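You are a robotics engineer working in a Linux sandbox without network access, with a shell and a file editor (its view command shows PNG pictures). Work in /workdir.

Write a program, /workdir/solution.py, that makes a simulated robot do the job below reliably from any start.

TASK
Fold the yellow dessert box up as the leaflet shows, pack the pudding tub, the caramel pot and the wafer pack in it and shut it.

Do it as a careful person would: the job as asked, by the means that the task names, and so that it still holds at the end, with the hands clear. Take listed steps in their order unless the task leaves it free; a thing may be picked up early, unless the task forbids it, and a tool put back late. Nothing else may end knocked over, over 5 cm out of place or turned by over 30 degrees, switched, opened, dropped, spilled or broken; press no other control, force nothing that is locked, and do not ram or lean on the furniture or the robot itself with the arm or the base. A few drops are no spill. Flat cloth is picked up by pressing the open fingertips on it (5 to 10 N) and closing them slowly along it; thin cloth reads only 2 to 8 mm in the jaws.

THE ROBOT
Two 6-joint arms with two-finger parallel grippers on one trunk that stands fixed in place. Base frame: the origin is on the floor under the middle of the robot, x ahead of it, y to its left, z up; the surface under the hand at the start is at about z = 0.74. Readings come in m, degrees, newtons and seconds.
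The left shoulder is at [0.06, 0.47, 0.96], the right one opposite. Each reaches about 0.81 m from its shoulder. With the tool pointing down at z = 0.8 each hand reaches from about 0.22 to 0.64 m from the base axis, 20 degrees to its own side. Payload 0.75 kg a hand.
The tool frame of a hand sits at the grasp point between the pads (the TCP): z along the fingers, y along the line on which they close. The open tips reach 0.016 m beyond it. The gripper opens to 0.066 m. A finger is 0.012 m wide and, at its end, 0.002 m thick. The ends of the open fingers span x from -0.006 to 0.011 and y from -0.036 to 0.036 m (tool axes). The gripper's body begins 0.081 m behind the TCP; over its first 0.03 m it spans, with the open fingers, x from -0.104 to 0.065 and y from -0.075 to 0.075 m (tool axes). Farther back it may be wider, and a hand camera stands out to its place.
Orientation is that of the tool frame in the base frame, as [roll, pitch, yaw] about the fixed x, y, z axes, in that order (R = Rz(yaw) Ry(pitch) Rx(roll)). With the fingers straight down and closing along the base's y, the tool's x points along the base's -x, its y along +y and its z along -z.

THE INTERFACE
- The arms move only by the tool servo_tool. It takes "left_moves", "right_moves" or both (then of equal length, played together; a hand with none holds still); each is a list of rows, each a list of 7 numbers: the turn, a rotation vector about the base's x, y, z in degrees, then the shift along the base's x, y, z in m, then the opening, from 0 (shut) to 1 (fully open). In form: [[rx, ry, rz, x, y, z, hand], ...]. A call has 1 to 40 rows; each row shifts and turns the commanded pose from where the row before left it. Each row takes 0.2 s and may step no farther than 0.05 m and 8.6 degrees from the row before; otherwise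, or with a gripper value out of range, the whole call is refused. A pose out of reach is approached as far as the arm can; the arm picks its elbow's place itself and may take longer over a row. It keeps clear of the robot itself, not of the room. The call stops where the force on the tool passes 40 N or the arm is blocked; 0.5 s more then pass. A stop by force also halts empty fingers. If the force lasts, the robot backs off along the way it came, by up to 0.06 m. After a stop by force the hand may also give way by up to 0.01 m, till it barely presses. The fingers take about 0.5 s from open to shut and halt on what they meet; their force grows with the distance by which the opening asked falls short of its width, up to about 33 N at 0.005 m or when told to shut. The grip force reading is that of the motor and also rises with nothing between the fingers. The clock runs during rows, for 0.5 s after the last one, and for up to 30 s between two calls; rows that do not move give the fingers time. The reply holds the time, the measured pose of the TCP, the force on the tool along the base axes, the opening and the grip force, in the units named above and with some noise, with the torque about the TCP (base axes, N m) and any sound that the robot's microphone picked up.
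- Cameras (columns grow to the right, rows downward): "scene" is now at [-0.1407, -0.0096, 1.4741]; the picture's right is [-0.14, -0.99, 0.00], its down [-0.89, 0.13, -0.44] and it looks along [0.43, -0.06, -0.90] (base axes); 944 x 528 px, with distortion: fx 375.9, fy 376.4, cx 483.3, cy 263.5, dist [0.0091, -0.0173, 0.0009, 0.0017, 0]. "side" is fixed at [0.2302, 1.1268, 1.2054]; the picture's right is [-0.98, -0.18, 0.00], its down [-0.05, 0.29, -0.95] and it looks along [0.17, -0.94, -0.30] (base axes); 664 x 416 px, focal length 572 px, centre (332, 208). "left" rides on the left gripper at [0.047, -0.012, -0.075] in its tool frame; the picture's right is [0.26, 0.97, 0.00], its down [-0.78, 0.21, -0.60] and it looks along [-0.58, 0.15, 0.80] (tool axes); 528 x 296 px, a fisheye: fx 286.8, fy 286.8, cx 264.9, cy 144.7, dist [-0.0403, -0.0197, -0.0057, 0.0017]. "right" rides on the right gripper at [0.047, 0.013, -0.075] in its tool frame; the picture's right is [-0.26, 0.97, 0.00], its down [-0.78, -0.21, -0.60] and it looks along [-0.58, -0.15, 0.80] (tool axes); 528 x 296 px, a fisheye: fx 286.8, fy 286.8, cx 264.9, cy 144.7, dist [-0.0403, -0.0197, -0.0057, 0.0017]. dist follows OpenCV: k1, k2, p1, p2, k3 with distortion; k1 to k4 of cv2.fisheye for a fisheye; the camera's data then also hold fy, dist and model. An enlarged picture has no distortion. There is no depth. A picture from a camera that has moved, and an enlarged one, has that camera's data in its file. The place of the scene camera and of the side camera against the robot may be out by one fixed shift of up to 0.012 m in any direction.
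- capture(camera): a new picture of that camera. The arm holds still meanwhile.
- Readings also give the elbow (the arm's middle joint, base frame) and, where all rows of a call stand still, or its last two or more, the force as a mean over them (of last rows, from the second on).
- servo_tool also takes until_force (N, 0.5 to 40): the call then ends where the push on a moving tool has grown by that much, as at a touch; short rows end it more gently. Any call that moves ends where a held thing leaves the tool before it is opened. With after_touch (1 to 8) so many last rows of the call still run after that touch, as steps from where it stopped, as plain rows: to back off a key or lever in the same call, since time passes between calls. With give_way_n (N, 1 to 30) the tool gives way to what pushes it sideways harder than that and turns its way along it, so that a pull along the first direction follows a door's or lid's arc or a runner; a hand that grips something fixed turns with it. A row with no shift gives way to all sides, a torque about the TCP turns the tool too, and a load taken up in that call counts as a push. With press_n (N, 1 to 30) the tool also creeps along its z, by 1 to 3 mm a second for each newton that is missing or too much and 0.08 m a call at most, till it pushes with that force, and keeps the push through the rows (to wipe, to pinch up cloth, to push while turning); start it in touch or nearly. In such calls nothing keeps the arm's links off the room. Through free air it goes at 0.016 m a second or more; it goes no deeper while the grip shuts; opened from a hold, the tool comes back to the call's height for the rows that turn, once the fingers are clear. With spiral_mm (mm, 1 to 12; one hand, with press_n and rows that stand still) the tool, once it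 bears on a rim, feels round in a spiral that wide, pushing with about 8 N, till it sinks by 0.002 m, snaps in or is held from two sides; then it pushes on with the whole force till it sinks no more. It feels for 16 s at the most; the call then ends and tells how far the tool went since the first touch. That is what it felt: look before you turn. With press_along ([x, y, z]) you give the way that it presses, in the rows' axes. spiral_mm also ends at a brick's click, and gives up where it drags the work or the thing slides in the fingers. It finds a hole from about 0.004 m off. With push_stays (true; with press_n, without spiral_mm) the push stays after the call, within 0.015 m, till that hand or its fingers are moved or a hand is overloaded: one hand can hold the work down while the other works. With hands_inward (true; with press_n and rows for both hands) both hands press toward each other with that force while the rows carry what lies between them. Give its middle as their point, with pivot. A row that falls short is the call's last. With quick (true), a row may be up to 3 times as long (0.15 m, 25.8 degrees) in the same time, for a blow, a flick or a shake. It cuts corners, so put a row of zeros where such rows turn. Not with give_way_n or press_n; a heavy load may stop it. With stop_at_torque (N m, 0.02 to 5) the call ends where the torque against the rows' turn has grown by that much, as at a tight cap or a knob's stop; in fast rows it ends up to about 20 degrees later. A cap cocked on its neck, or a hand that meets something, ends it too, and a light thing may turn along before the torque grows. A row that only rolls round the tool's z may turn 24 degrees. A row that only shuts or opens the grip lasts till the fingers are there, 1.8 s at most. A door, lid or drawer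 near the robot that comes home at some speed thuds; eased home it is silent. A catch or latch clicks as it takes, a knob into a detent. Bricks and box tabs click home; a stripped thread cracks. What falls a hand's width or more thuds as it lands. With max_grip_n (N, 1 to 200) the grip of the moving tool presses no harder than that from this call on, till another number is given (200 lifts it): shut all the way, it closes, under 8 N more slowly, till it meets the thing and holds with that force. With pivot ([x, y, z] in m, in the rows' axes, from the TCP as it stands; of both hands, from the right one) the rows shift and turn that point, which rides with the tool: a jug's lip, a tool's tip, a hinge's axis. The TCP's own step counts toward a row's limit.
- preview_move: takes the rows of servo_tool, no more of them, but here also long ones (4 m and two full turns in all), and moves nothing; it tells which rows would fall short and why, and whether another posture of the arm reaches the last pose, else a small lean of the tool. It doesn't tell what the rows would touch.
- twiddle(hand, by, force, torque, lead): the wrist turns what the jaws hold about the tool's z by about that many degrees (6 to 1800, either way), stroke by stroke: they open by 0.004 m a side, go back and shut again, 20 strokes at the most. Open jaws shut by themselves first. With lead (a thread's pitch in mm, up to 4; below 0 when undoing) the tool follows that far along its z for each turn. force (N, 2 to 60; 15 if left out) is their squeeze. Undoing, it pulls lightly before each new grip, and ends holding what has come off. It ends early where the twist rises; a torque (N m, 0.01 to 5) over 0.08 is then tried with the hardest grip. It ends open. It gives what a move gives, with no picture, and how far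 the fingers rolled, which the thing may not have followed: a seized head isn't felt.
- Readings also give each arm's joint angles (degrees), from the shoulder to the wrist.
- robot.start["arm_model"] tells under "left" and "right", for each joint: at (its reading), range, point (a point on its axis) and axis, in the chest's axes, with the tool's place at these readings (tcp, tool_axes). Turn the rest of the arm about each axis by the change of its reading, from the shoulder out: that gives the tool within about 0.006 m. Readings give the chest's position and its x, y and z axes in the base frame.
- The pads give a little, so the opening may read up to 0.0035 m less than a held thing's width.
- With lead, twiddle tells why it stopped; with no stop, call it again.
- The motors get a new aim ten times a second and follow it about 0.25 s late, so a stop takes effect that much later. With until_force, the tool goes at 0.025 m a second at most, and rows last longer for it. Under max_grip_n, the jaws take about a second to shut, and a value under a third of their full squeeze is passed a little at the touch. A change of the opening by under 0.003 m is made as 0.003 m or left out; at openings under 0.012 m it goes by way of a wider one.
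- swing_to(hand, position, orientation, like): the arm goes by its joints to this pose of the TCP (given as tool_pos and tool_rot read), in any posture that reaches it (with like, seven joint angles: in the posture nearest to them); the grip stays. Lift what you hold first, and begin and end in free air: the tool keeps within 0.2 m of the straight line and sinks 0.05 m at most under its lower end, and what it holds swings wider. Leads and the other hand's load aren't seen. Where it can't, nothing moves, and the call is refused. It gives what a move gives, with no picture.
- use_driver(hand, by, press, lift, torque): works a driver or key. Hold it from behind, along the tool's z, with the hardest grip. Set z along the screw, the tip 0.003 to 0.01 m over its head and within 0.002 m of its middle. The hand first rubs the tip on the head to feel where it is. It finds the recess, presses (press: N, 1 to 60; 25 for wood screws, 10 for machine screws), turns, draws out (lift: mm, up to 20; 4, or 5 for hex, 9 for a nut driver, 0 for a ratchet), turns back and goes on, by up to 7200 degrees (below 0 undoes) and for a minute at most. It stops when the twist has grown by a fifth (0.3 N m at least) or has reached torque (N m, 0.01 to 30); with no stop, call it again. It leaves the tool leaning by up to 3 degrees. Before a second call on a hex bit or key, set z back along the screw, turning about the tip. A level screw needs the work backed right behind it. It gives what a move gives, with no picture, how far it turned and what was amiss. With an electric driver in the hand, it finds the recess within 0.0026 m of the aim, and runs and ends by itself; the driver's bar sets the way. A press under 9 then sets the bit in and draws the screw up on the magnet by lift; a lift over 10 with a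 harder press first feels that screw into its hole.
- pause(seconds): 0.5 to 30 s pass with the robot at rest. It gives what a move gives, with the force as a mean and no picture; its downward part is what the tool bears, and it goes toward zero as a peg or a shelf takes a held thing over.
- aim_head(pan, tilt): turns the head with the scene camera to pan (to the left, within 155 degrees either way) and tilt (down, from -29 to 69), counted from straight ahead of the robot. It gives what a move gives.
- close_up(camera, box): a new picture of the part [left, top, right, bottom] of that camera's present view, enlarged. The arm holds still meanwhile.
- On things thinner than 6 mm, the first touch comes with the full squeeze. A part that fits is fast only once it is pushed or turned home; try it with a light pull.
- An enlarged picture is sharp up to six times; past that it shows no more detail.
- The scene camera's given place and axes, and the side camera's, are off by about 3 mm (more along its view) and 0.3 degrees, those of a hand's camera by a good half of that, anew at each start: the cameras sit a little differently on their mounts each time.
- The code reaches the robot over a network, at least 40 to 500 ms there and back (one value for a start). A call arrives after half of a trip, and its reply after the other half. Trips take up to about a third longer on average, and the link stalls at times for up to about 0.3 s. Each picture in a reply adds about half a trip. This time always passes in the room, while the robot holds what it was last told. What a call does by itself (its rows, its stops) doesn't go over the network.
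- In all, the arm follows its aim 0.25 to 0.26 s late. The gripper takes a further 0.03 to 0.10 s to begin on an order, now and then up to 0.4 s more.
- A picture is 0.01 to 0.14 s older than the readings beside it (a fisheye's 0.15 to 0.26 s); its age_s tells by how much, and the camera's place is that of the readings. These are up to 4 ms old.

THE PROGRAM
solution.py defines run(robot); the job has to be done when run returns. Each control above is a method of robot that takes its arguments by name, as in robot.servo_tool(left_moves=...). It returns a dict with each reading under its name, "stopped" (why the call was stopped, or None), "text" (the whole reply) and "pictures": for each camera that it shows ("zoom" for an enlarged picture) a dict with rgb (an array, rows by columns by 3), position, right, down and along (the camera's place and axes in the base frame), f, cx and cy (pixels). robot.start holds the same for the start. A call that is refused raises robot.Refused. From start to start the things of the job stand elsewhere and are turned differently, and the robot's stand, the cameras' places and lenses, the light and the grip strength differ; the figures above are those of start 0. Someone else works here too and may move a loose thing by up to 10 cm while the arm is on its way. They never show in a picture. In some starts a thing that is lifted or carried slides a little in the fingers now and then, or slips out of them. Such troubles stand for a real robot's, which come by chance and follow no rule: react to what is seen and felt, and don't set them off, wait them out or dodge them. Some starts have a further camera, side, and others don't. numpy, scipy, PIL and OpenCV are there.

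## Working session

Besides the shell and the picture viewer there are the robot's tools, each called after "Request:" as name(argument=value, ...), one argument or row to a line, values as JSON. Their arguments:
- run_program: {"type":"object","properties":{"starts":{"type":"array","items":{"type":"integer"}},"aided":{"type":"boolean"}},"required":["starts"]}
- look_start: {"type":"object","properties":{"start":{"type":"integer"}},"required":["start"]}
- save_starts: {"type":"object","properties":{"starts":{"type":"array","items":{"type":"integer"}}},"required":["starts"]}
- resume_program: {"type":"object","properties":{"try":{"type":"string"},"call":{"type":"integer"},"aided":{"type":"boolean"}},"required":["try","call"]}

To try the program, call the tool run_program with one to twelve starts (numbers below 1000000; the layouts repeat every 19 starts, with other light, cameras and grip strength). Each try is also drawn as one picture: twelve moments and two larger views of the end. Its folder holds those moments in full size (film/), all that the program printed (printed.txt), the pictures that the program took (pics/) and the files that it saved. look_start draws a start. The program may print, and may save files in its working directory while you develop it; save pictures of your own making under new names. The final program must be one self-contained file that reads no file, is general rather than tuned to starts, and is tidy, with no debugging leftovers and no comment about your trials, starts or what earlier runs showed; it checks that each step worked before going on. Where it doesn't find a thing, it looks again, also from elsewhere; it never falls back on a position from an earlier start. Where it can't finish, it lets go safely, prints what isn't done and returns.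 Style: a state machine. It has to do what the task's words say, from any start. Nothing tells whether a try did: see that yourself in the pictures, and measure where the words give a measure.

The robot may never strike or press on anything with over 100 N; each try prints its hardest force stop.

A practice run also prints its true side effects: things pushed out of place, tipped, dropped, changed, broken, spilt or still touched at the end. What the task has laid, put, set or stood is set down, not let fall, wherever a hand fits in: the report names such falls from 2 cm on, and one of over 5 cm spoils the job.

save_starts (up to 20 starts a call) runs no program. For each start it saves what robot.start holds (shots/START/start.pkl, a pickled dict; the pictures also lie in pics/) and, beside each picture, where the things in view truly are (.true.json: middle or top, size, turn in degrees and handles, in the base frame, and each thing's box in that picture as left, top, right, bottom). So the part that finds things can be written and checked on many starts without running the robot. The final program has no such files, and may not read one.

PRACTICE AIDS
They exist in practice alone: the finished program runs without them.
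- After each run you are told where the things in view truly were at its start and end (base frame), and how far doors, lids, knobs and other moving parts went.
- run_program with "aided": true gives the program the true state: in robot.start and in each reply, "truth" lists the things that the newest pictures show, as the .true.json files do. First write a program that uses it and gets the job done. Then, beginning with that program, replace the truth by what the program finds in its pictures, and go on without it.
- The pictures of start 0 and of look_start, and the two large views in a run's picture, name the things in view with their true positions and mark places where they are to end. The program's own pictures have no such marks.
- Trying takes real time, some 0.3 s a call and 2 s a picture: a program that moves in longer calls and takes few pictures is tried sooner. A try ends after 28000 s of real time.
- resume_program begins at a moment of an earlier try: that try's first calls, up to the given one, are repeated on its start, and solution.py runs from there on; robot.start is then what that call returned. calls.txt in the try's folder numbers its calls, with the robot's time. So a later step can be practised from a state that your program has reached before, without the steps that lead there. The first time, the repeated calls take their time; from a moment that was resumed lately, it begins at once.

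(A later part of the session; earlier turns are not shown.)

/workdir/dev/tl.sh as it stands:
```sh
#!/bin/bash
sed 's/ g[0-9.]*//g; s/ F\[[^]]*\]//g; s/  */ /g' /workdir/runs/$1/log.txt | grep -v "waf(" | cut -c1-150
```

```bash
cd /workdir/dev && cat model.py eyes.py && cat dbg.py
```

```text
# ---- Box ----

NEAR, FAR = -1, 1  # the signs of u on the two sides of the box


def level_grid(x, y, z):
    return np.stack(np.broadcast_arrays(x[:, None], y[None], z), -1)


def mirrored(half):
    return half + [(-u, v) for u, v in reversed(half)]


def blank():
    """The panels of the flat blank in mm: parent, a point of the crease, the way out from it, outline."""
    panels = {
        'base': (None, None, None, mirrored([(91.5, -66.6), (91.5, 66.6)])),
        'front': ('base', (0, 66.6), (0, 1), mirrored([(94, 66.6), (94, 114.7)])),
        'rim': ('front', (0, 114.7), (0, 1), mirrored([(89, 114.7), (89, 121.4)])),
        'inner': ('rim', (0, 121.4), (0, 1), mirrored([(89, 121.4), (86, 168), (70, 168), (67, 171), (35, 171), (32, 168)])),
        'back': ('base', (0, -66.6), (0, -1), mirrored([(94, -114.7), (94, -66.6)])),
        'lid': ('back', (0, -114.7), (0, -1), mirrored([(87.3, -238), (87.3, -114.7)])),
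        'flap': ('lid', (0, -238), (0, -1), mirrored([(70, -277.4), (82, -238)]))}
    for s in NEAR, FAR:
        for name, parent, crease, out, outline in (
                ('side', 'base', (91.5, 0), (1, 0), [(91.5, -63.3), (139.7, -63.3), (139.7, 63.3), (91.5, 63.3)]),
                ('front ear', ('side', s), (116, 63.3), (0, 1),
                 [(95.3, 63.3), (137.7, 63.3), (137.7, 104), (128, 123.5), (95.3, 123.5)]),
                ('back ear', ('side', s), (116, -63.3), (0, -1),
                 [(95.3, -118), (128, -118), (137.7, -98.5), (137.7, -63.3), (95.3, -63.3)]),
                ('wing', 'lid', (87.1, -176), (1, 0),
                 [(87.1, -231.8), (126.6, -215.5), (126.6, -163.5), (119.2, -149), (111.2, -137), (100.2, -126.2),
                  (93.5, -122.3), (87.1, -121.5)])):
            panels[name, s] = (parent, (s * crease[0], crease[1]), (s * out[0], out[1]), [(s * u, v) for u, v in outline[::s]])
    return panels


PANELS = blank()
NAMES = list(PANELS)
OUTLINES = [np.array([(u, v, 0) for u, v in PANELS[name][3]]) / 1000 for name in NAMES]
HINGES = {name: (np.array([*crease, 0]) / 1000, np.radians(np.cross([*out, 0], Z)))
          for name, (parent, crease, out, _) in PANELS.items() if parent}


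def panel_chart():
    """For each square mm round the blank the number of the panel that lies there, or -1."""
    chart = np.full((640, 320), -1, np.int32)
    for k, name in enumerate(NAMES):
        cv2.fillPoly(chart, [np.int32((np.array(PANELS[name][3]) + (160, 320)) * 16)], k, shift=4)
    return chart


CHART = panel_chart()


def panel_at(uv):
    """The number of the panel at a place on the flat blank, given in m, or -1."""
    return CHART[np.clip(uv[..., 1] * 1000 + 320.5, 0, 639).astype(int), np.clip(uv[..., 0] * 1000 + 160.5, 0, 319).astype(int)]


def edge_points(step=5):
    """Points along the cut edges: the panel's number, the place on the blank, the way out, and whether no card lies beyond."""
    found = []
    for k, name in enumerate(NAMES):
        corners = np.array(PANELS[name][3], float)
        for a, b in zip(corners, np.roll(corners, -1, 0)):
            length = np.linalg.norm(b - a)
            out = np.cross([*(b - a) / length, 0], Z)
            out *= np.sign(out[:2] @ (a - corners.mean(0)))
            n = int(length / step) * (length > 8)
            found += [(k, np.r_[a + (b - a) * (2 + (length - 4) * (i + 0.5) / n) / length, 0] / 1000, out) for i in range(n)]
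    panel, place, out = map(np.array, zip(*found))
    beyond = panel_at(place + 0.002 * out)
    parent = np.array([NAMES.index(PANELS[name][0] or name) for name in NAMES])
    cut = (beyond < 0) | ((parent[beyond] != panel) & (parent[panel] != beyond))
    return panel[cut], place[cut], out[cut], ((beyond < 0) & (panel_at(place + 0.006 * out) < 0))[cut]


EDGE_PANEL, EDGE_PLACE, EDGE_OUT, EDGE_OPEN = edge_points()


class Box:
    """Where the blank lies and how far its creases are bent, in degrees."""

    def __init__(self, x, y, yaw, bends=None):
        self.x, self.y, self.yaw = x, y, yaw
        self.bends = {**dict.fromkeys(HINGES, 0), **(bends or {})}

    def bent(self, bends):
        return Box(self.x, self.y, self.yaw, {**self.bends, **bends})

    def places(self, panels=NAMES):
        """The turns and shifts that take panels from the flat blank to where they are."""
        found = {'base': (turn(Z, self.yaw), np.array([self.x, self.y, BOARD_TOP + 0.0015]))}

        def place(panel):
            if panel not in found:
                (R, t), (crease, axis) = place(PANELS[panel][0]), HINGES[panel]
                turned = R @ exp_rot(axis * self.bends[panel])
                found[panel] = turned, t + (R - turned) @ crease
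            return found[panel]

        return [place(panel) for panel in panels]

    def place(self, panel):
        return self.places([panel])[0]

    def corners(self):
        return np.vstack([outline @ R.T + t for outline, (R, t) in zip(OUTLINES, self.places())])

    def surface(self):
        grid = level_grid(np.arange(-0.138, 0.14, 0.006), np.arange(-0.276, 0.17, 0.006), 0)
        return np.vstack([grid[panel_at(grid) == k] @ R.T + t for k, (R, t) in enumerate(self.places())])

    def measure(self, point):
        """A place, in mm along the box and over the board."""
        return 1000 * (point - self.at(0, 0)) @ turn(Z, self.yaw)

    def on(self, panel, u, v, w=0):
        """The place of a point of a panel, given in mm; w counts from the middle of the card to its inner face."""
        R, t = self.place(panel)
        return t + R @ np.array([u, v, w]) / 1000

    def at(self, u, v, height=0):
        """The place that is given in mm along the box and over the board."""
        return self.on('base', u, v, height - 1.5)

    def along(self, u, v, w=0, panel='base'):
        """The vector that is given in a panel's axes."""
        return self.place(panel)[0] @ np.array([u, v, w], float)

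    def outline(self):
        """Points on the outline of the upper face of the flat blank, and the way out from each."""
        R, t = self.place('base')
        return (EDGE_PLACE[EDGE_OPEN] + 0.0015 * Z) @ R.T + t, EDGE_OUT[EDGE_OPEN] @ R.T


# ---- Looking ----

class Eyes(Rig):
    """The robot with what it knows of the things in front of it."""

    def __init__(self, robot):
        super().__init__(robot)
        self.calibration, self.scene = Calibration(), None
        self.box, self.board, self.table_end, self.goods = None, None, None, {}
        self.loose = []  # the creases that may have moved since the last look
        self.missed_at = []  # the places where a thing was missed just before it was to be taken

    def picture(self, camera):
        return View(self.call('capture', camera=camera)['pictures'][camera])

    def hand_picture(self, arm):
        view = self.picture(arm.name)
        view.joints = self.joints(arm) - arm.offset
        return view.moved(*arm.camera(view.joints, arm.errors))

    def close_up(self, points, corrected=True):
        """An enlarged picture from the scene camera that shows all these points."""
        error = self.calibration.errors('scene')
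        pixels = self.scene.nudged(error).project(points)
        part = np.r_[np.maximum(pixels.min(0) - 8, 0), np.minimum(pixels.max(0) + 8, self.scene.size)]
        view = View(self.call('close_up', camera='scene', box=part.tolist())['pictures']['zoom'])
        return view.nudged(error) if corrected else view

    def search_blank(self):
        """Turn the head until it shows the flat blank."""
        for pan, tilt in (0, 54), (-25, 50), (25, 50), (0, 40):
            self.call('aim_head', pan=pan, tilt=tilt)
            self.scene = self.picture('scene')
            self.box = find_blank(self.scene)
            if self.box:
                return
        raise Setback('the flat box is nowhere to be seen')

    def calibrate(self):
        """Let all three cameras look at the flat blank, and learn from it where they and the hands truly are."""
        shots = [(None, self.close_up(self.box.corners(), corrected=False))]
        for arm in self.left, self.right:
            for pose in viewpoints(arm, self.box, View(self.robot.start['pictures'][arm.name])):
                self.go(arm, pose, wait=6)
                shots.append((arm, self.hand_picture(arm)))
            park(self, arm)
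        self.box = self.calibration.refine(self.box, shots)
        for arm in self.left, self.right:
            arm.correct(self.calibration.errors(arm.name))

    def look_at_board(self):
        """Find the board, and how far beyond its left end the table goes."""
        self.scene = self.picture('scene')
        view = self.scene.nudged(self.calibration.errors('scene'))
        xs, ys = self.box.x + np.arange(-0.12, 0.12, 0.008), self.box.y + np.arange(-0.3, 0.2, 0.008)
        board = find_solid(view, BOARD, xs, ys, np.arange(-8, 9, 2), level(TABLE_TOP))
        if board.score < 0.5:
            raise Setback('the board is not to be seen')
        self.board, beyond, R = board, BOARD_HALF[1] + np.arange(0.045, 0.3, 0.004), turn(Z, board.yaw)
        points = level_grid(np.arange(-0.15, 0.15, 0.005), beyond, 0) @ R.T + board.foot
        edge = np.percentile(edge_strength(view, edge_field(view, 1.5), points, R[:, 0]), 40, axis=0)
        self.table_end = beyond[np.argmax(edge > min(0.3, 0.8 * edge.max()))]

    def on_board(self, xy):
        """A place along the board's own axes."""
        return (xy[..., :2] - self.board.foot[:2]) @ turn(Z, self.board.yaw)[:2, :2]

    def floor(self, xy, margin=0):
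        """The height of what lies under a place, with the board taken larger by a margin."""
        return np.where((np.abs(self.on_board(xy)) < BOARD_HALF + margin).all(-1), BOARD_TOP, TABLE_TOP)

    def look_at_box(self):
        """Measure where the box is and how far its loose creases are bent."""
        for margin in 0.01, 0.04, 0.1:
            corners = self.box.corners()
            view = self.close_up(np.vstack([corners + margin * d for d in (X, -X, Y, -Y)]))
            self.box, misfit = fit_box(view, self.box, self.loose)
            if misfit[0] < 0.03 and view.sees(view.project(self.box.corners())).all():
                return
        if misfit[0] > 0.07:
            raise Setback('the box does not look as it should')

    def flap_bend(self):
        """How far the flap is bent while both hands hold the lid half shut."""
        expected = self.box.bent({'back': 87, 'lid': 63, 'flap': 113})
        return fit_box(self.close_up(self.box.corners()), expected, self.loose)[0].bends['flap']

    def find(self, view, name, xs, ys, floor, lying=False):
        solid = GOODS[name]
        yaws = np.arange(0, 360, 30) if lying else [0] if solid.round else np.arange(0, 180, 15)
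        return find_solid(view, solid, xs, ys, yaws, floor, lying)

    def find_again(self, view, name, reach=0.016, needed=0.6):
        """A thing near the place where it was seen last, or None."""
        last, span = self.goods[name], np.arange(-reach, reach + 0.001, 0.004)
        place = self.find(view, name, last.foot[0] + span, last.foot[1] + span, level(last.foot[2]), last.lying)
        return place if place.score > min(needed, 0.85 * last.score) else None

    def find_anywhere(self, view, name, xs, ys):
        """A thing in the tray, whose walls hide some of it, or around it, standing or lying; or None."""
        def floor(xy):
            height = self.floor(xy, 0.002)
            return np.where(height == self.floor(xy, GOODS[name].width / 2 - 0.006), height, np.nan)

        areas, found = [(xs, ys, floor, 0.6, 0)], [(0, None)]
        if self.box.bends['rim'] > 45:
            inside = self.box.x + np.arange(-0.072, 0.073, 0.004), self.box.y + np.arange(-0.048, 0.045, 0.004)
            areas.append((*inside, level(BOARD_TOP + 0.003), 0.42, 0.1))
        for *area, needed, hidden in areas:
            place = self.find(view, name, *area)
            if GOODS[name].round and place.score < 0.68:
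                place = max(place, self.find(view, name, *area, lying=True), key=lambda p: p.score - 0.08 * p.lying)
            if place.score > needed:
                found.append((place.score + hidden, place))
        return max(found, key=lambda f: f[0])[1]

    def look_at_goods(self):
        """Find the three things, with the left hand's camera if the scene camera doesn't show one."""
        x, y, _ = self.board.foot
        xs, ys = np.arange(x - 0.22, x + 0.22, 0.004), np.arange(self.box.y - 0.07, y + self.table_end, 0.004)
        view = self.close_up(np.vstack([level_grid(xs[[0, -1]], ys[[0, -1]], z).reshape(-1, 3) for z in (TABLE_TOP, BOARD_TOP + 0.04)]))
        found = {name: name in self.goods and self.find_again(view, name) or self.find_anywhere(view, name, xs, ys) for name in GOODS}
        for y in np.linspace(max(self.box.y + 0.05, 0), ys[-1] - 0.05, 3):
            if all(found.values()):
                break
            self.go(self.left, dict(p=np.array([0.4, y, 0.97]), R=leaning(-X, Y, 37)), wait=6)
            view = self.hand_picture(self.left)
            found = {name: place or self.find_anywhere(view, name, xs, ys) for name, place in found.items()}
        park(self, self.left)
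        self.goods = {name: place for name, place in found.items() if place}


import pickle, os, time, sys
np.set_printoptions(precision=1, suppress=True, linewidth=200)
DRY=bool(os.environ.get('DRYRUN')); WATCH=(); STOP=None; RESUME=None; CAM='scene'; AID=False; FRESH=True; MAXTRY=99; CHUNK=99; CALLS=(); SIDE=None; CROP={'roll_front_wall':(-100,100,15,130),'raise_back_wall':(-130,130,-285,-40)}
SH={'right side':'Sn','left side':'Sf','right front ear':'FEn','left front ear':'FEf','right back ear':'BEn','left back ear':'BEf','front wall':'F','wall top':'T','inner wall':'I','back wall':'B','lid':'L','lid flap':'Fl','right lid wing':'Wn','left lid wing':'Wf'}
PN={'Sn':('side',-1),'Sf':('side',1),'FEn':('front ear',-1),'FEf':('front ear',1),'BEn':('back ear',-1),'BEf':('back ear',1),'F':'front','T':'rim','I':'inner','B':'back','L':'lid','Fl':'flap','Wn':('wing',-1),'Wf':('wing',1)}
NP={v:k for k,v in PN.items()}
def truth(r): return {t['name'].replace('yellow dessert box ',''):t for t in r.get('truth',[])}
def LOG(*a):
    with open('log.txt','a') as f: print(*a,file=f)
def packview(v): return dict(v.__dict__,rgb=cv2.imencode('.png',np.uint8(v.rgb))[1])
def _grid(x,y,z,h=0.006):
    g=np.stack(np.meshgrid(*[np.linspace(a,b,int((b-a)/h)+2) for a,b in(x,y,z)],indexing='ij'),-1); m=np.ones(g.shape[:3],bool); m[1:-1,1:-1,1:-1]=0; return g[m]
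BODY=np.vstack([_grid(*b) for b in(((-.03,.035),(-.075,.075),(-.102,-.081)),((-.03,.03),(-.03,.03),(-.24,-.1)),((-.104,-.03),(-.024,.024),(-.15,-.095)),((.035,.065),(-.03,.03),(-.1,-.066)))])
def fingers(gap,d0=0):
    P=[]
    for d in np.arange(d0,0.097,0.005):
        w=0.0055+min(d*.34,.0215)-.007*(d>.072); t=0.002+min(d*.37,.019)
        for x in np.linspace(-w,w,5):
            for y in(0,t/2,t): P+=[(0.0025+x,s*(gap/2+y),0.016-d) for s in(1,-1)]
    return np.array(P)
def cloud(arm,q,gap,d0=0):
    p,R,pts,_=arm.chain.links(q); fa=[]
    for a,b in((pts[2],pts[4]),):
        d=unit(b-a); e=unit(np.cross(d,Z)); f=np.cross(d,e)
        fa+=[a+(b-a)*t+0.032*(np.cos(k)*e+np.sin(k)*f) for t in np.linspace(0,1.08,30) for k in np.arange(12)*np.pi/6]
    return np.vstack([BODY@R.T+p,fa]),fingers(gap,d0)@R.T+p
_PC={}; SIGNS=np.array(list(itertools.product((-1,1),repeat=6))); PHMAX=float(os.environ.get("PH",30))
def boxcloud(box):
    out=[];nm=[]
    for k,(_,_,_,poly) in PANELS.items():
        if k not in _PC:
            poly=np.array(poly,np.float32); g=_grid(*zip(poly.min(0),poly.max(0)),(0,0.1),4); g=g[g[:,2]==0]; _PC[k]=np.array([p for p in g if cv2.pointPolygonTest(poly,(float(p[0]),float(p[1])),True)>=-.5])/1000
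        R,t=box.place(k); out.append(_PC[k]@R.T+t); nm+=[k]*len(_PC[k])
    return np.vstack(out),nm

_aims=Arm.aims
def _aims2(a,states): a.path=states; return _aims(a,states)
Arm.aims=_aims2; Arm.path=None
class Dev(Job):
    side_ok=True
    def __init__(s,robot):
        s.robot=robot; RESUME or super().__init__(robot); s.n=0; s.T={}; s.seen={}; s.worst={}; s.last=None; s.inwatch=False; s.t0=time.time(); s.T.update(truth(robot.start)); s.bias=np.zeros(2)
        if RESUME:
            ds=[]
            for run,n in RESUME:
                with open(f'/workdir/runs/{run}/snap.pkl','rb') as f:
                    while (d:=pickle.load(f))['n']!=n: pass
                ds.append(d)
            if DRY: d=next(d for d,(run,n) in zip(ds,RESUME) if run.endswith('start'+sys.argv[1]))
            else: d=min(ds,key=lambda d:np.abs(np.subtract(d['reading']['left_joint angles']+d['reading']['right_joint angles']+[d['reading']['time']],robot.start['left_joint angles']+robot.start['right_joint angles']+[robot.start['time']])).sum())
            d['tries']=collections.Counter() if FRESH else d['tries']
            def obj(c,d): o=c.__new__(c); o.__dict__.update(d); return o
            s.__dict__.update(d); s.box=Box(**d['box']); s.calibration=obj(Calibration,d['calibration']); s.scene=obj(View,d['scene'])
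            s.board=Place(*d['board']); s.goods={k:Place(*v) for k,v in d['goods'].items()}
            for h in('left','right'): a=obj(Arm,d[h]); a.chain=obj(Chain,a.chain); a.nominal=obj(Chain,a.nominal); setattr(s,h,a)
            s.pics={k:dict(v,rgb=np.zeros((296,528,3))) for k,v in d['pics'].items()}; robot.start['pictures']=dict(robot.start.get('pictures') or {},**s.pics); s.t0=time.time()
        else: s.pics={k:dict(v,rgb=None) for k,v in robot.start['pictures'].items() if k!='scene'}
    def snap(s):
        if not s.board: return
        d={k:v for k,v in s.__dict__.items() if k not in('robot','last')}; d['reading']={k:v for k,v in s.reading.items() if k!='pictures'}
        d.update(box=s.box.__dict__,calibration=s.calibration.__dict__,scene=dict(s.scene.__dict__,rgb=None),board=tuple(s.board),goods={k:tuple(v) for k,v in s.goods.items()})
        for a in s.left,s.right: d[a.name]=dict(a.__dict__,path=None,chain=a.chain.__dict__,nominal=a.nominal.__dict__)
        with open('snap.pkl','ab') as f: pickle.dump(d,f)
    def call(s,tool,**k):
        s.n+=1; r=super().call(tool,**k)
        if r.get('pictures') and 'truth' in r: s.seen=truth(r); s.T.update(s.seen)
        if s.state in CALLS and tool=='servo_tool':
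            for a in s.left,s.right:
                if a.name+'_moves' in k:
                    q=s.joints(a)-a.offset; qt=a.nominal.solve(*a.told,q)[0]
                    LOG(f'     c{s.n}',a.name[0],len(k[a.name+'_moves']),np.degrees(q).round().astype(int),'told-q',np.degrees(qt-q),'F',np.round(r[a.name+'_contact_force']).astype(int),[l[:200] for l in r['text'].split('\n') if not re.match(r'(left_|right_|time|chest|head)',l)][:3])
        for h in re.findall(r'heard: (.*)',r['text']): LOG('   ~',s.n,h[:100])
        if r['stopped'] or 'out of reach' in r['text']:
            LOG('   !',s.n,(r['stopped'] or [l for l in r['text'].split('\n') if 'out of reach' in l][0][:300]).split(';')[0].split('(the read')[0].replace('the force on the tool passed its limit at','').replace('stopped in ',''),*[s.err(a) for a in(s.left,s.right) if not a.parked and 'left the' not in str(r['stopped'])])
            if 'left the' not in str(r['stopped']):
                for l in r['text'].split('\n'):
                    if re.search('back|touch|block',l): LOG('    ',l[:330])
        return r
    def truebox(s):
        b=s.seen.get('yellow dessert box')
        return b and Box(*b['centre'][:2],b['yaw']%360-180,{k:np.nan for k in HINGES}|{PN[SH[k]]:t['now'] for k,t in s.seen.items() if k in SH and 'now' in t})
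    def withdraw(s):
        super().withdraw(); s.snap()
    def step(s):
        if s.state==STOP: s.state='done'; return
        st=s.state; super().step()
        if DRY:
            w=[f'{a}:{k}={v[0]*1000:.0f}{v[1]}' for (a,k),v in s.worst.items() if v[0]<(0.008 if k in('hand','deck','reach') else 0.004)]
            if w: print('HIT',st,' '.join(w))
            s.worst={}
    def attempt(s,what,limit=4):
        k=super().attempt(what,min(limit,MAXTRY+2*what.startswith(('slide','fold wing','clear')))); k and LOG('>',what,k); return k
    def close_up(s,*a,**k): s.last=super().close_up(*a,**k); return s.last
    def look_at_box(s):
        if DRY: return
        guess=s.box; n=s.n; t=time.process_time()
        try: super().look_at_box()
        finally:
            b=s.box; tb=s.truebox(); f=lambda k:f'{NP[k]}={b.bends[k]:.0f}'+(f'/{tb.bends[k]:.0f}' if tb and abs(tb.bends[k]-b.bends[k])>3 else '')
            LOG(f'[{n}] {s.state} {b.x:.3f} {b.y:.3f} {b.yaw:.1f}',f'd{np.array([b.x-tb.x,b.y-tb.y])*1000-s.bias}' if tb and np.abs(np.array([b.x-tb.x,b.y-tb.y])*1000-s.bias).max()>2 else '',*map(f,s.loose),*[f'({NP[k]}{v:.0f})' for k,v in tb.bends.items() if k not in s.loose and abs(v-b.bends[k])>13] if tb else '')
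            with open('looks.pkl','ab') as f: pickle.dump(('box',n,s.state,packview(s.last),guess.__dict__,list(s.loose),tb and tb.__dict__,s.bias,s.seen),f)
    def tell(s,k,p):
        t=s.seen.get(k); return f'{k[:3]}({p.foot[0]:.3f},{p.foot[1]:.3f}{",L" if p.lying else ""}) s{p.score:.2f}'+(f' d{(p.foot[:2]-t["centre"][:2])*1000-s.bias}' if t else '')
    def look_at_goods(s):
        if DRY:
            if not s.goods: s.goods={k:Place(np.r_[t['centre'][:2],t['foot_top_z'][0]],90 if t['tilt']>45 else t['yaw'],t['tilt']>45,1) for k,t in s.T.items() if k in GOODS}
            return
        old={k:p.foot for k,p in s.goods.items()}; super().look_at_goods()
        new=[s.tell(k,p) for k,p in s.goods.items() if k not in old or np.linalg.norm(p.foot-old[k])>0.002 or s.state=='pack']+[k+' MISSING' for k in GOODS if k not in s.goods]
        if new:
            LOG('    ',*new)
            with open('looks.pkl','ab') as f: pickle.dump(('goods',s.n,s.state,packview(s.last),s.box.__dict__,tuple(s.board),s.table_end,s.bias,s.seen),f)
    def find_again(s,view,name,*a):
        if DRY: return s.goods[name]
        p=super().find_again(view,name,*a)
        if view.fisheye:
            LOG('     hand:',p and f'{s.tell(name,p)} moved{(p.foot-s.goods[name].foot)[:2]*1000}')
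            with open('looks.pkl','ab') as f: pickle.dump(('hand',s.n,name,packview(view),tuple(s.goods[name]),s.bias,s.seen),f)
        return p
    def search_blank(s):
        if not DRY: return super().search_blank()
        b=s.T['yellow dessert box']; s.box=Box(*b['centre'][:2],b['yaw']%360-180); s.scene=View(s.robot.start['pictures']['scene'])
    def calibrate(s):
        if DRY: return
        super().calibrate(); b=s.T.get('yellow dessert box'); c=s.calibration
        if b: s.bias=(np.array([s.box.x,s.box.y])-b['centre'][:2])*1000
        LOG('   cal bias',s.bias)
    def look_at_board(s):
        if DRY: t=s.T['white prep board']; s.board=Place(np.r_[t['centre'][:2],TABLE_TOP],t['yaw']+90,False,1); s.table_end=0.57; return
        super().look_at_board(); t=s.seen.get('white prep board'); LOG(f'   board {s.board.foot[:2]*1000} {s.board.yaw:.1f} s{s.board.score:.2f} end {s.table_end:.3f}',(s.board.foot[:2]-t['centre'][:2])*1000-s.bias if t else '')
    def err(s,a):
        p,R=s.pose(a); r=s.reading
        return f"{a.name[0]}@{s.box.measure(a.p+a.R@tip()).round().astype(int)} e{np.round((p-a.p)*1000).astype(int)} F{np.round(r[a.name+'_contact_force']).astype(int)} g{1000*s.gap(a):.1f}"
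    def play(s,aims,wait=0,**o):
        n=max(map(len,aims.values()))
        if s.state in WATCH and not o.get('quick') and n>CHUNK and not DRY:
            for i in range(0,n,CHUNK):
                for a in aims: a.q,a.p,a.R,a.force,a.gap=a.path[min(i+CHUNK,len(a.path))-1] if a.path and len(aims[a])>1 else (a.q,a.p,a.R,a.force,a.gap)
                s.play({a:v[i:i+CHUNK] or v[-1:] for a,v in aims.items()},wait if i+CHUNK>=n else 0,**o)
            return
        super().play(aims,wait,**o)
        if DRY:
            for a in aims:
                if len(aims[a])>1: s.check(a)
        elif s.state in WATCH and not o.get('quick') and max(map(len,aims.values()))>1:
            c=CROP.get(s.state); Eyes.close_up(s,np.array([s.box.at(u,v,h) for u in c[:2] for v in c[2:] for h in(0,70)]) if c else s.box.corners()); tb=s.truebox()
            if SIDE and s.side_ok:
                try: s.robot.close_up(camera='side',box=SIDE); s.n+=1
                except s.robot.Refused: s.side_ok=False; s.n+=1
            LOG(f'   .{s.n}',*[s.err(a) for a in(s.left,s.right) if not a.parked],f'box {tb.x:.3f} {tb.y:.3f} {tb.yaw:.0f}' if tb else '',*[f'{NP[k]}{v:.0f}' for k,v in tb.bends.items() if k in s.loose and v==v] if tb else '')
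    def check(s,arm):
        o=s.left if arm is s.right else s.right; O=cKDTree(np.vstack(cloud(o,o.q,o.gap))); BC=None
        if s.box: bc,nm=boxcloud(s.box); BC=cKDTree(bc)
        else: return
        G={k:cKDTree(GOODS[k].surface(p)) for k,p in s.goods.items() if not(arm.load or s.state in('pack','clear_space'))}
        for q,p,R,f,g in arm.path:
            body,fi=cloud(arm,q,g,0.06); al=np.vstack([body,fingers(g)@R.T+p]); d,i=BC.query(np.vstack([body,fi]),distance_upper_bound=0.02); j=d.argmin()
            vals={'hand':O.query(al,distance_upper_bound=0.02)[0].min(),'board':body[:,2].min()-BOARD_TOP-0.01,'deck':np.maximum(al[:,0]-0.19,al[:,2]-0.833).min(),
                  'reach':arm.chain.slack(p,R)+0.003,'lim':np.degrees(np.minimum(q-arm.chain.limits[:,0],arm.chain.limits[:,1]-q)[[0,1,3,4,5]].min())/1000,'wrist':np.degrees(q[4])/1000-0.015}
            _,_,pts,ax=arm.chain.links(q); J=np.vstack([cross(ax,p-pts).T,ax.T]); A=np.linalg.inv(J.T)[:3]*(FRICTION*STIFFNESS)
            ph=np.linalg.norm(SIGNS@A.T+f,axis=1).max(); vals['FORCE']=(PHMAX-ph)/1000+0.004
            if os.environ.get('TRACE')==s.state: print(s.n,arm.name[0],np.degrees(q).round(),'slack %.0f ph %.0f'%(1000*arm.chain.slack(p,R),ph),s.box.measure(p).round())
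            for k,t in G.items(): vals[k[:3]]=t.query(al,distance_upper_bound=0.02)[0].min()-0.004
            if d[j]<1: vals[NP.get(nm[i[j]],'base')]=d[j]
            for k,v in vals.items():
                key=(arm.name[0],k); s.worst[key]=min(s.worst.get(key,(1,)),(v,'@%d,%d,%d'%tuple(s.box.measure(p))))
if DRY: lid_is_flush=lambda *a:True; Eyes.close_up=lambda *a,**k:None; Transfer.holds=lambda s:True; Rig.gap=lambda s,a:max(a.gap,0.009)
def run(robot):
    j=Dev(robot); j.work(); LOG('END',j.state,j.n,round(time.time()-j.t0)); print(j.state,j.n,{k:v for k,v in j.tries.items() if v>1})
```

```bash
cd /workdir/dev && ./tl.sh 124_start247 | head -150; ls ../runs | tail -8
```

```text
[412] pack 0.393 -0.004 -0.2 B=29/34 L=24/19 Fl=57 Wn=98/95 Wf=89/93
 .420 l@[ 0 59 53] e[-1 -2 1] box 0.393 -0.005 -1 B34
 .423 l@[ 0 59 53] e[-2 -2 1] r@[ 0 -54 100] e[ 1 1 -1] box 0.392 -0.004 -1 B86 L40 Fl56
 .425 l@[ 0 59 53] e[-2 -2 1] r@[ 0 -79 58] e[ 1 0 -2] box 0.392 -0.004 -1 B89 L37 Fl56
 .427 l@[ 0 59 53] e[-1 -1 1] r@[ 0 -49 55] e[ 1 -3 -4] box 0.393 -0.003 0 B91 L49 Fl56
 .429 l@[ 0 99 78] e[ 1 -1 -1] r@[ 0 -49 55] e[ 1 -1 -1] box 0.392 0.001 0 B91 L46 Fl56
[430] shut_lid 0.392 0.004 0.4 B=89 L=46 Fl=57
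 .437 l@[ 0 35 141] e[1 0 2] r@[ 0 -57 55] e[1 1 1] box 0.393 0.006 1 B91 L41 Fl56
 .439 l@[ 0 41 122] e[ 1 -4 5] r@[ 0 -50 55] e[-1 1 -1] box 0.393 0.006 1 B90 L49 Fl70
 .443 l@[ 0 40 106] e[3 2 1] r@[ 0 -48 54] e[ 2 -4 -3] box 0.395 0.002 1 B84 L67 Fl63
 .447 l@[ 0 33 95] e[ 3 4 -1] r@[ 0 -47 53] e[ 3 -8 -3] box 0.396 -0.001 1 B86 L82 Fl63
 .451 l@[ 0 43 80] e[6 5 0] r@[ 0 -46 52] e[ 7 -6 -2] box 0.398 0.001 1 B87 L85 Fl52
 flap_bend 53
 .456 l@[ 0 67 118] e[-8 -5 -1] r@[ 0 -79 83] e[-5 10 9] box 0.394 -0.001 1 B67 L56 Fl52
[457] shut_lid 0.394 -0.001 0.9 B=52 L=50 Fl=50
> shut the lid 1
 .464 l@[ 0 59 53] e[-1 4 1] box 0.394 -0.001 1 L50
 .467 l@[ 0 59 53] e[ 2 11 2] r@[ 0 -33 86] e[ 27 -14 22] box 0.409 0.019 13 B68 L59 Fl52
 .469 l@[ 0 59 53] e[ 2 11 1] r@[ 0 -68 49] e[5 2 8] box 0.409 0.019 13 B76 L57 Fl52
 .471 l@[ 0 59 53] e[ 2 11 1] r@[ 0 -47 53] e[ 6 -4 1] box 0.409 0.019 13 B84 L53 Fl59
 .473 l@[ 1 99 78] e[0 1 1] r@[ 0 -47 53] e[3 1 1] box 0.409 0.019 12 B84 L58 Fl54
[474] shut_lid 0.408 0.018 12.5 B=85 L=58 Fl=55
 .481 l@[ 0 59 116] e[2 0 1] r@[-28 -61 53] e[ 2 1 -2] box 0.409 0.019 12 B83 L61 Fl54
 .483 l@[ 0 57 110] e[ 0 -3 2] r@[ 0 -48 54] e[-5 5 1] box 0.416 0.033 15 B83 L66 Fl54
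 .487 l@[ 0 52 103] e[1 1 0] r@[ 0 -48 54] e[0 1 0] box 0.418 0.027 14 B84 L69 Fl58
 .489 l@[ 0 44 94] e[ 3 5 -1] r@[ 0 -47 53] e[ 0 -3 -3] box 0.422 0.020 13 B85 L73 Fl58
 .493 l@[ 0 37 87] e[5 4 1] r@[ 0 -46 52] e[ 5 -8 -2] box 0.426 0.017 14 B86 L84 Fl58
 flap_bend 55
> recover 1
 .498 l@[ 0 61 126] e[-6 -6 -2] r@[ 0 -79 83] e[-2 6 1] box 0.425 0.015 13 B69 L57 Fl52
[499] shut_lid 0.425 0.014 13.4 B=49 L=54/51 Fl=51
> shut the lid 2
 .507 l@[ 0 59 53] e[3 1 0] box 0.425 0.017 14 L50
 .510 l@[ 0 59 53] e[ 1 5 -5] r@[ 0 -33 86] e[ 26 -16 15] box 0.427 0.037 21 B65 L60 Fl52
 .512 l@[ 0 59 53] e[ 1 5 -5] r@[ 0 -68 49] e[9 0 9] box 0.427 0.037 21 B68 L59 Fl52
 .514 l@[ 0 59 53] e[ 1 5 -5] r@[ 0 -47 53] e[2 0 1] box 0.427 0.037 21 B80 L59 Fl52
 .516 l@[ 9 98 78] e[6 3 0] r@[ 0 -47 53] e[1 1 1] box 0.427 0.038 21 B80 L60 Fl49
[517] shut_lid 0.426 0.038 20.4 B=80 L=59 Fl=50
 .522 l@[ 0 52 125] e[1 2 1] r@[-15 -68 53] e[0 2 0] box 0.427 0.038 21 B80 L60 Fl50
 .524 l@[ 0 51 119] e[ 0 1 -1] r@[ 0 -47 53] e[-6 6 1] box 0.424 0.052 22 B83 L64 Fl51
 .528 l@[ 0 47 111] e[2 0 2] r@[ 0 -47 53] e[ 0 1 -2] box 0.427 0.047 21 B83 L64 Fl65
 .532 l@[ 0 37 102] e[3 5 0] r@[ 0 -47 53] e[ 6 -5 3] box 0.435 0.037 22 B84 L69 Fl61
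 .536 l@[ 0 30 95] e[ 2 4 -2] r@[ 0 -46 52] e[ 8 -10 -4] box 0.436 0.032 21 B86 L81 Fl59
 flap_bend 63
> recover 2
 .541 l@[ 0 54 133] e[-4 -9 3] r@[ 0 -79 83] e[-9 6 -2] box 0.431 0.032 21 B70 L58 Fl55
[542] shut_lid 0.431 0.031 21.4 B=53 L=48 Fl=59
> shut the lid 3
 .550 l@[ 0 59 53] e[-2 -1 -1] box 0.431 0.033 22 L51
 .553 l@[ 0 59 53] e[-4 2 -6] r@[ -2 -34 86] e[ 26 -18 10] box 0.427 0.050 26 B65 L61 Fl55
 .555 l@[ 0 59 53] e[-5 3 -6] r@[ 0 -68 49] e[8 0 8] box 0.427 0.051 27 B67 L59 Fl55
 .557 l@[ 0 59 53] e[-5 2 -5] r@[ 0 -47 53] e[2 2 3] box 0.427 0.051 27 B80 L59 Fl55
 .559 l@[15 96 78] e[-1 -2 1] r@[ 0 -47 53] e[1 3 3] box 0.427 0.051 26 B80 L60 Fl54
[560] shut_lid 0.426 0.051 26.4 B=81 L=58 Fl=56
 .567 l@[ 0 52 122] e[2 3 1] r@[ -8 -66 53] e[0 4 2] box 0.426 0.051 26 B80 L60 Fl54
 .569 l@[ 0 50 116] e[1 2 1] r@[ 0 -47 54] e[-5 6 2] box 0.422 0.060 27 B82 L63 Fl57
 .573 l@[ 0 45 109] e[1 1 0] r@[ 0 -47 54] e[-2 1 -1] box 0.426 0.055 27 B83 L66 Fl64
 .577 l@[ 0 38 101] e[3 4 1] r@[ 0 -47 53] e[ 7 -5 0] box 0.432 0.049 27 B84 L72 Fl63
 .581 l@[ 0 31 94] e[0 4 0] r@[ 0 -46 52] e[ 7 -9 -2] box 0.432 0.046 27 B86 L84 Fl59
 flap_bend 63
> recover 3
 .586 l@[ 0 55 132] e[-7 -7 -2] r@[ 0 -79 83] e[-7 7 2] box 0.431 0.044 26 B69 L58 Fl56
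[587] shut_lid 0.431 0.043 26.3 B=51 L=51 Fl=58
END shut_lid 589 451
119_start255
119_start256
120_start247
121_start255
122_start247
122_start255
123_start247
124_start247
```

```bash
cd /workdir/dev && ./tl.sh 123_start247 | head -60; ./tl.sh 122_start247 | tail -40;  ./tl.sh 122_start255 | tail -40; ls ../runs/124_start247/pics | head -40
```

```text
[412] pack 0.393 -0.004 -0.2 B=29/34 L=24/19 Fl=57 Wn=98/95 Wf=89/93
 .419 l@[ 0 59 53] e[ 0 -1 1] box 0.392 -0.005 -1 B34
 .422 l@[ 0 59 53] e[ 0 -2 1] r@[ 0 -54 100] e[ 2 1 -2] box 0.392 -0.004 -1 B87 L40 Fl56
 .424 l@[ 0 59 53] e[ 0 -2 2] r@[ 0 -79 58] e[ 1 2 -1] box 0.392 -0.004 -1 B90 L37 Fl56
 .426 l@[ 0 59 53] e[-1 -2 2] r@[ 0 -49 55] e[ 1 -3 -4] box 0.392 -0.003 0 B91 L51 Fl56
 .428 l@[ 0 99 78] e[-1 -4 -3] r@[ 0 -49 55] e[ 0 0 -1] box 0.391 0.001 1 B91 L46 Fl56
[429] shut_lid 0.391 0.004 1.2 B=89 L=46 Fl=59
 .436 l@[ 0 45 134] e[1 2 3] r@[ 1 -58 55] e[0 2 1] box 0.391 0.006 1 B91 L43 Fl60
 .438 l@[ 0 50 116] e[-1 -2 3] r@[ 0 -50 55] e[-1 2 -1] box 0.391 0.006 1 B91 L50 Fl72
 .442 l@[ 0 49 100] e[0 0 0] r@[ 0 -48 54] e[-1 -1 -2] box 0.392 0.005 1 B83 L65 Fl87
 .446 l@[ 0 43 89] e[ 0 0 -1] r@[ 0 -47 53] e[ 3 -1 2] box 0.396 0.007 1 B83 L62 Fl115
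 .450 l@[ 0 43 80] e[-4 -3 -1] r@[ 0 -46 52] e[-2 4 6] box 0.392 0.009 1 B90 L54 Fl133
 flap_bend 116
 .455 l@[ 0 44 70] e[1 3 1] r@[ 0 -44 50] e[-1 0 1] box 0.393 0.004 2 B90 L66 Fl129
 .459 l@[ 0 46 60] e[ 2 2 -3] r@[ 0 -42 48] e[ 1 -2 -1] box 0.395 0.004 1 B88 L75 Fl129
 .463 l@[ 0 46 60] e[ 1 3 -3] r@[ 0 -41 46] e[ 2 -1 2] box 0.394 0.004 2 B89 L76 Fl128
 .465 l@[ 0 71 64] e[ 0 1 -1] r@[ 0 -40 45] e[ 0 -4 -7] box 0.391 0.002 2 B87 L90 Fl89
 .467 l@[ 0 71 64] e[0 1 0] r@[ 0 -38 41] e[ 3 -6 -4] box 0.396 0.002 2 B91 L92 Fl88
 .469 l@[ 0 71 94] e[ 1 2 -2] r@[ 0 -38 41] e[ 4 -6 -4] box 0.396 0.002 2 B91 L92 Fl88
 .473 l@[ 0 42 49] e[-1 0 -2] r@[ 0 -38 41] e[ 3 -6 -4] box 0.396 0.003 2 B91 L92 Fl88
 .475 l@[ 0 42 49] e[ 0 0 -1] r@[ 0 -55 82] e[ 3 -5 -5] box 0.396 0.003 2 B91 L92 Fl88
 .478 l@[ 0 42 61] e[ 0 -3 2] box 0.395 0.003 2 L94 Fl85
 .480 l@[ 0 61 102] e[ 0 -2 -2] box 0.395 0.003 2 L94 Fl85
[481] shut_lid 0.395 0.004 1.8 B=85 L=93 Fl=82/85
END done 482 207
[264] square_back_ears 0.411 -0.054 1.7 BEf=92 BEn=90 B=1 L=-1
[279] raise_back_wall 0.412 -0.056 1.7 BEf=91 BEn=91 B=30/34 L=4/-0
[289] fold_wings 0.413 -0.053 0.5 B=34 L=19 Fl=0/-3 Wn=56 Wf=1
> fold wing -1 1
[301] fold_wings 0.412 -0.051 2.5 B=33 L=17 Fl=-1 Wn=95 Wf=1
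[310] fold_wings 0.412 -0.049 4.0 B=37 L=16/20 Fl=7/-4 Wn=99/95 Wf=55
> fold wing 1 1
[321] fold_wings 0.413 -0.050 3.0 B=36 L=20 Fl=-4 Wn=96 Wf=93
[330] fold_flap 0.411 -0.046 3.3 B=35 L=18 Fl=59/56 Wn=95 Wf=91
[336] bring_tray_near 0.390 -0.006 0.0 B=35 L=18 Fl=56 Wn=94 Wf=94
 hand: pud(0.432,0.217) s0.83 d[-1.4 -0.4] moved[0. 0.4]
 hand: pud(0.433,0.217) s0.70 d[-0.8 -0.4] moved[0.6 0.4]
[358] pack 0.390 -0.006 0.0 B=35 L=18 Fl=56 Wn=94 Wf=94
 hand: car(0.306,0.311) s0.85 d[0.6 0.6] moved[0.4 0.4]
 hand: car(0.306,0.311) s0.86 d[0.2 0.6] moved[0. 0.4]
[381] pack 0.390 -0.006 0.0 B=35 L=18 Fl=56 Wn=94 Wf=94
[412] pack 0.393 -0.005 -0.5 B=33 L=20 Fl=57 Wn=95 Wf=91
 .419 l@[ 0 59 53] e[-1 -1 -1] box 0.392 0.000 -1 B33
 .422 l@[ 0 59 53] e[-2 -1 -1] r@[ 0 -57 102] e[ 1 0 -1] box 0.392 0.000 -1 B83 L38 Fl56
 .424 l@[ 0 59 53] e[-2 -1 -1] r@[ 0 -80 59] e[1 2 1] box 0.392 0.000 -1 B85 L37 Fl56
 .426 l@[ 0 59 53] e[-1 0 -1] r@[ 0 -50 55] e[ 0 -3 -5] box 0.393 0.002 0 B91 L45 Fl56
 .428 l@[ 0 99 78] e[ 0 -3 -4] r@[ 0 -50 55] e[ 0 0 -1] box 0.393 0.011 1 B90 L35 Fl56
[429] shut_lid 0.392 0.014 0.9 B=88 L=36 Fl=54
 .436 l@[ 0 22 157] e[1 0 5] r@[ -1 -68 55] e[0 2 1] box 0.393 0.019 1 B86 L33 Fl59
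 .438 l@[ 0 47 123] e[ 0 -2 5] r@[ 0 -50 55] e[-3 3 -1] box 0.393 0.021 1 B91 L46 Fl75
 .442 l@[ 0 48 109] e[-1 -2 2] r@[ 0 -48 54] e[-1 0 1] box 0.393 0.019 1 B82 L62 Fl79
 .446 l@[ 0 43 96] e[ 1 2 -2] r@[ 0 -47 53] e[ 2 -6 -3] box 0.396 0.010 1 B84 L70 Fl86
 .450 l@[ 0 40 86] e[-5 -3 -1] r@[ 0 -46 52] e[0 6 8] box 0.394 0.024 1 B86 L56 Fl141
 .454 l@[ 0 43 72] e[ 0 1 -1] r@[ 0 -44 50] e[-1 0 1] box 0.393 0.018 1 B86 L71 Fl136
 .456 l@[ 0 45 61] e[ 2 4 -2] r@[ 0 -42 48] e[ 0 -1 -1] box 0.395 0.017 1 B87 L76 Fl130
 .460 l@[ 0 45 61] e[ 3 4 -2] r@[ 0 -41 46] e[ 2 -2 2] box 0.397 0.017 1 B88 L75 Fl130
 .462 l@[ 0 70 65] e[-1 2 -1] r@[ 0 -40 45] e[-1 -4 -8] box 0.395 0.016 2 B88 L89 Fl90
 .464 l@[ 0 70 65] e[-1 2 0] r@[ 0 -38 41] e[ 3 -5 -3] box 0.398 0.016 2 B91 L92 Fl88
 .466 l@[ 0 70 95] e[ 1 2 -1] r@[ 0 -38 41] e[ 3 -5 -4] box 0.398 0.016 2 B91 L92 Fl88
 .470 l@[ 0 42 49] e[-1 0 -2] r@[ 0 -38 41] e[ 3 -5 -4] box 0.398 0.017 2 B91 L92 Fl88
 .472 l@[ 0 42 49] e[-1 1 -2] r@[ 0 -55 82] e[ 3 -4 -4] box 0.398 0.017 2 B91 L92 Fl88
 .475 l@[ 0 42 61] e[ 0 -2 1] box 0.398 0.017 2 L95 Fl85
 .477 l@[ 0 61 102] e[ 0 -1 -2] box 0.398 0.017 2 L95 Fl85
[478] shut_lid 0.398 0.018 1.5 B=85 L=93 Fl=80/85
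END done 479 1517
[250] square_back_ears 0.410 -0.065 2.9 BEf=91 BEn=91 B=0 L=0
[265] raise_back_wall 0.412 -0.063 3.7 BEf=91 BEn=91 B=34 L=0
[274] fold_wings 0.411 -0.063 2.4 d[ 2.3 -0.1] B=36 L=18 Fl=-3/1 Wn=54 Wf=12
> fold wing -1 1
[285] fold_wings 0.411 -0.060 3.9 B=36 L=17 Fl=-9/-1 Wn=92 Wf=12/9
[294] fold_wings 0.410 -0.058 4.7 B=37 L=17 Fl=-1 Wn=92 Wf=57
> fold wing 1 1
[304] fold_wings 0.410 -0.058 4.7 d[2.5 1.1] B=36 L=18 Fl=1 Wn=93 Wf=91
[313] fold_flap 0.408 -0.055 4.3 B=34 L=19 Fl=54 Wn=93 Wf=92
[319] bring_tray_near 0.390 -0.007 0.0 d[2.2 0.1] B=35 L=16 Fl=56 Wn=93 Wf=93
 hand: pud(0.315,0.215) s0.74 d[1.3 0.2] moved[ 0.4 -0.6]
 hand: pud(0.314,0.215) s0.67 d[0.9 0.2] moved[ 0. -0.6]
[339] pack 0.390 -0.006 0.0 d[2.2 0.8] B=35 L=16 Fl=55 Wn=92 Wf=94
 hand: car(0.509,0.218) s0.85 d[0.4 0.3] moved[-0.4 -0.6]
 hand: car(0.509,0.218) s0.82 d[0.8 0.3] moved[ 0. -0.6]
[359] pack 0.390 -0.006 0.2 d[2.2 0.8] B=34 L=17 Fl=56 Wn=93 Wf=93
[389] pack 0.392 -0.004 -0.3 B=35 L=16 Fl=55 Wn=92 Wf=94
 .397 l@[ 0 59 53] e[0 1 2] box 0.389 -0.003 0 B35
 .400 l@[ 0 59 53] e[0 1 2] r@[ 0 -59 102] e[-3 4 1] box 0.389 -0.002 0 B88 L32 Fl57
 .402 l@[ 0 59 53] e[0 1 2] r@[ 0 -81 59] e[-2 4 0] box 0.388 -0.002 0 B90 L30 Fl56
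 .404 l@[ 0 59 53] e[0 2 2] r@[ 0 -50 55] e[-4 0 -3] box 0.389 -0.001 0 B91 L48 Fl56
 .406 l@[ 0 99 78] e[2 1 1] r@[ 0 -50 55] e[-3 2 0] box 0.388 0.003 0 B91 L44 Fl56
[407] shut_lid 0.391 0.005 0.5 B=90 L=42 Fl=58
 .414 l@[ 0 38 140] e[ 4 -1 3] r@[ 0 -59 55] e[-4 4 2] box 0.388 0.009 1 B90 L39 Fl64
 .416 l@[ 0 50 117] e[ 3 -3 3] r@[ 0 -50 55] e[-5 4 -1] box 0.388 0.009 1 B91 L49 Fl75
 .420 l@[ 0 50 103] e[-1 -1 2] r@[ 0 -48 54] e[-1 -1 0] box 0.387 0.006 1 B86 L59 Fl80
 .423 l@[ 0 46 92] e[-1 -1 -1] r@[ 0 -47 53] e[ 1 -2 2] box 0.389 0.008 1 B83 L63 Fl106
 .427 l@[ 0 42 82] e[-2 -1 1] r@[ 0 -46 52] e[2 2 4] box 0.390 0.010 1 B88 L58 Fl129
 .431 l@[ 0 45 68] e[ 0 0 -1] r@[ 0 -44 50] e[-2 0 0] box 0.386 0.006 1 B89 L68 Fl127
 .435 l@[ 0 47 57] e[ 0 2 -3] r@[ 0 -42 48] e[ 0 0 -4] box 0.387 0.005 1 B88 L78 Fl127
 .439 l@[ 0 47 57] e[2 1 0] r@[ 0 -41 46] e[ 0 -3 0] box 0.387 0.003 0 B89 L77 Fl127
 .441 l@[ 0 72 61] e[-1 -1 0] r@[ 0 -40 45] e[-3 -3 -7] box 0.385 0.004 1 B87 L89 Fl90
 .443 l@[ 0 72 61] e[-2 -1 -1] r@[ 0 -38 41] e[-1 -5 -5] box 0.387 0.004 1 B91 L92 Fl88
 .445 l@[ 0 72 91] e[-2 1 -2] r@[ 0 -38 41] e[-1 -5 -5] box 0.387 0.005 1 B91 L92 Fl88
 .448 l@[ 0 42 49] e[-2 0 -2] r@[ 0 -38 41] e[-1 -4 -5] box 0.387 0.005 1 B91 L92 Fl88
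 .450 l@[ 0 42 49] e[-2 0 -2] r@[ 0 -55 82] e[-1 -3 -2] box 0.387 0.005 1 B91 L92 Fl88
 .453 l@[ 0 42 61] e[-1 -3 1] box 0.387 0.005 1 L94 Fl85
 .455 l@[ 0 61 102] e[-3 0 -3] box 0.387 0.005 1 L94 Fl85
[456] shut_lid 0.390 0.005 0.9 d[1.2 2.1] B=85 L=95 Fl=68/85
END done 457 1478
467_zoom.json
467_zoom.png
468_zoom.json
468_zoom.png
474_zoom.json
474_zoom.png
478_zoom.json
478_zoom.png
480_zoom.json
480_zoom.png
482_zoom.json
482_zoom.png
484_zoom.json
484_zoom.png
486_zoom.json
486_zoom.png
492_zoom.json
492_zoom.png
494_zoom.json
494_zoom.png
498_zoom.json
498_zoom.png
502_zoom.json
502_zoom.png
506_zoom.json
506_zoom.png
509_zoom.json
509_zoom.png
512_zoom.json
512_zoom.png
514_zoom.json
514_zoom.png
520_zoom.json
520_zoom.png
523_zoom.json
523_zoom.png
525_zoom.json
525_zoom.png
527_zoom.json
527_zoom.png
```

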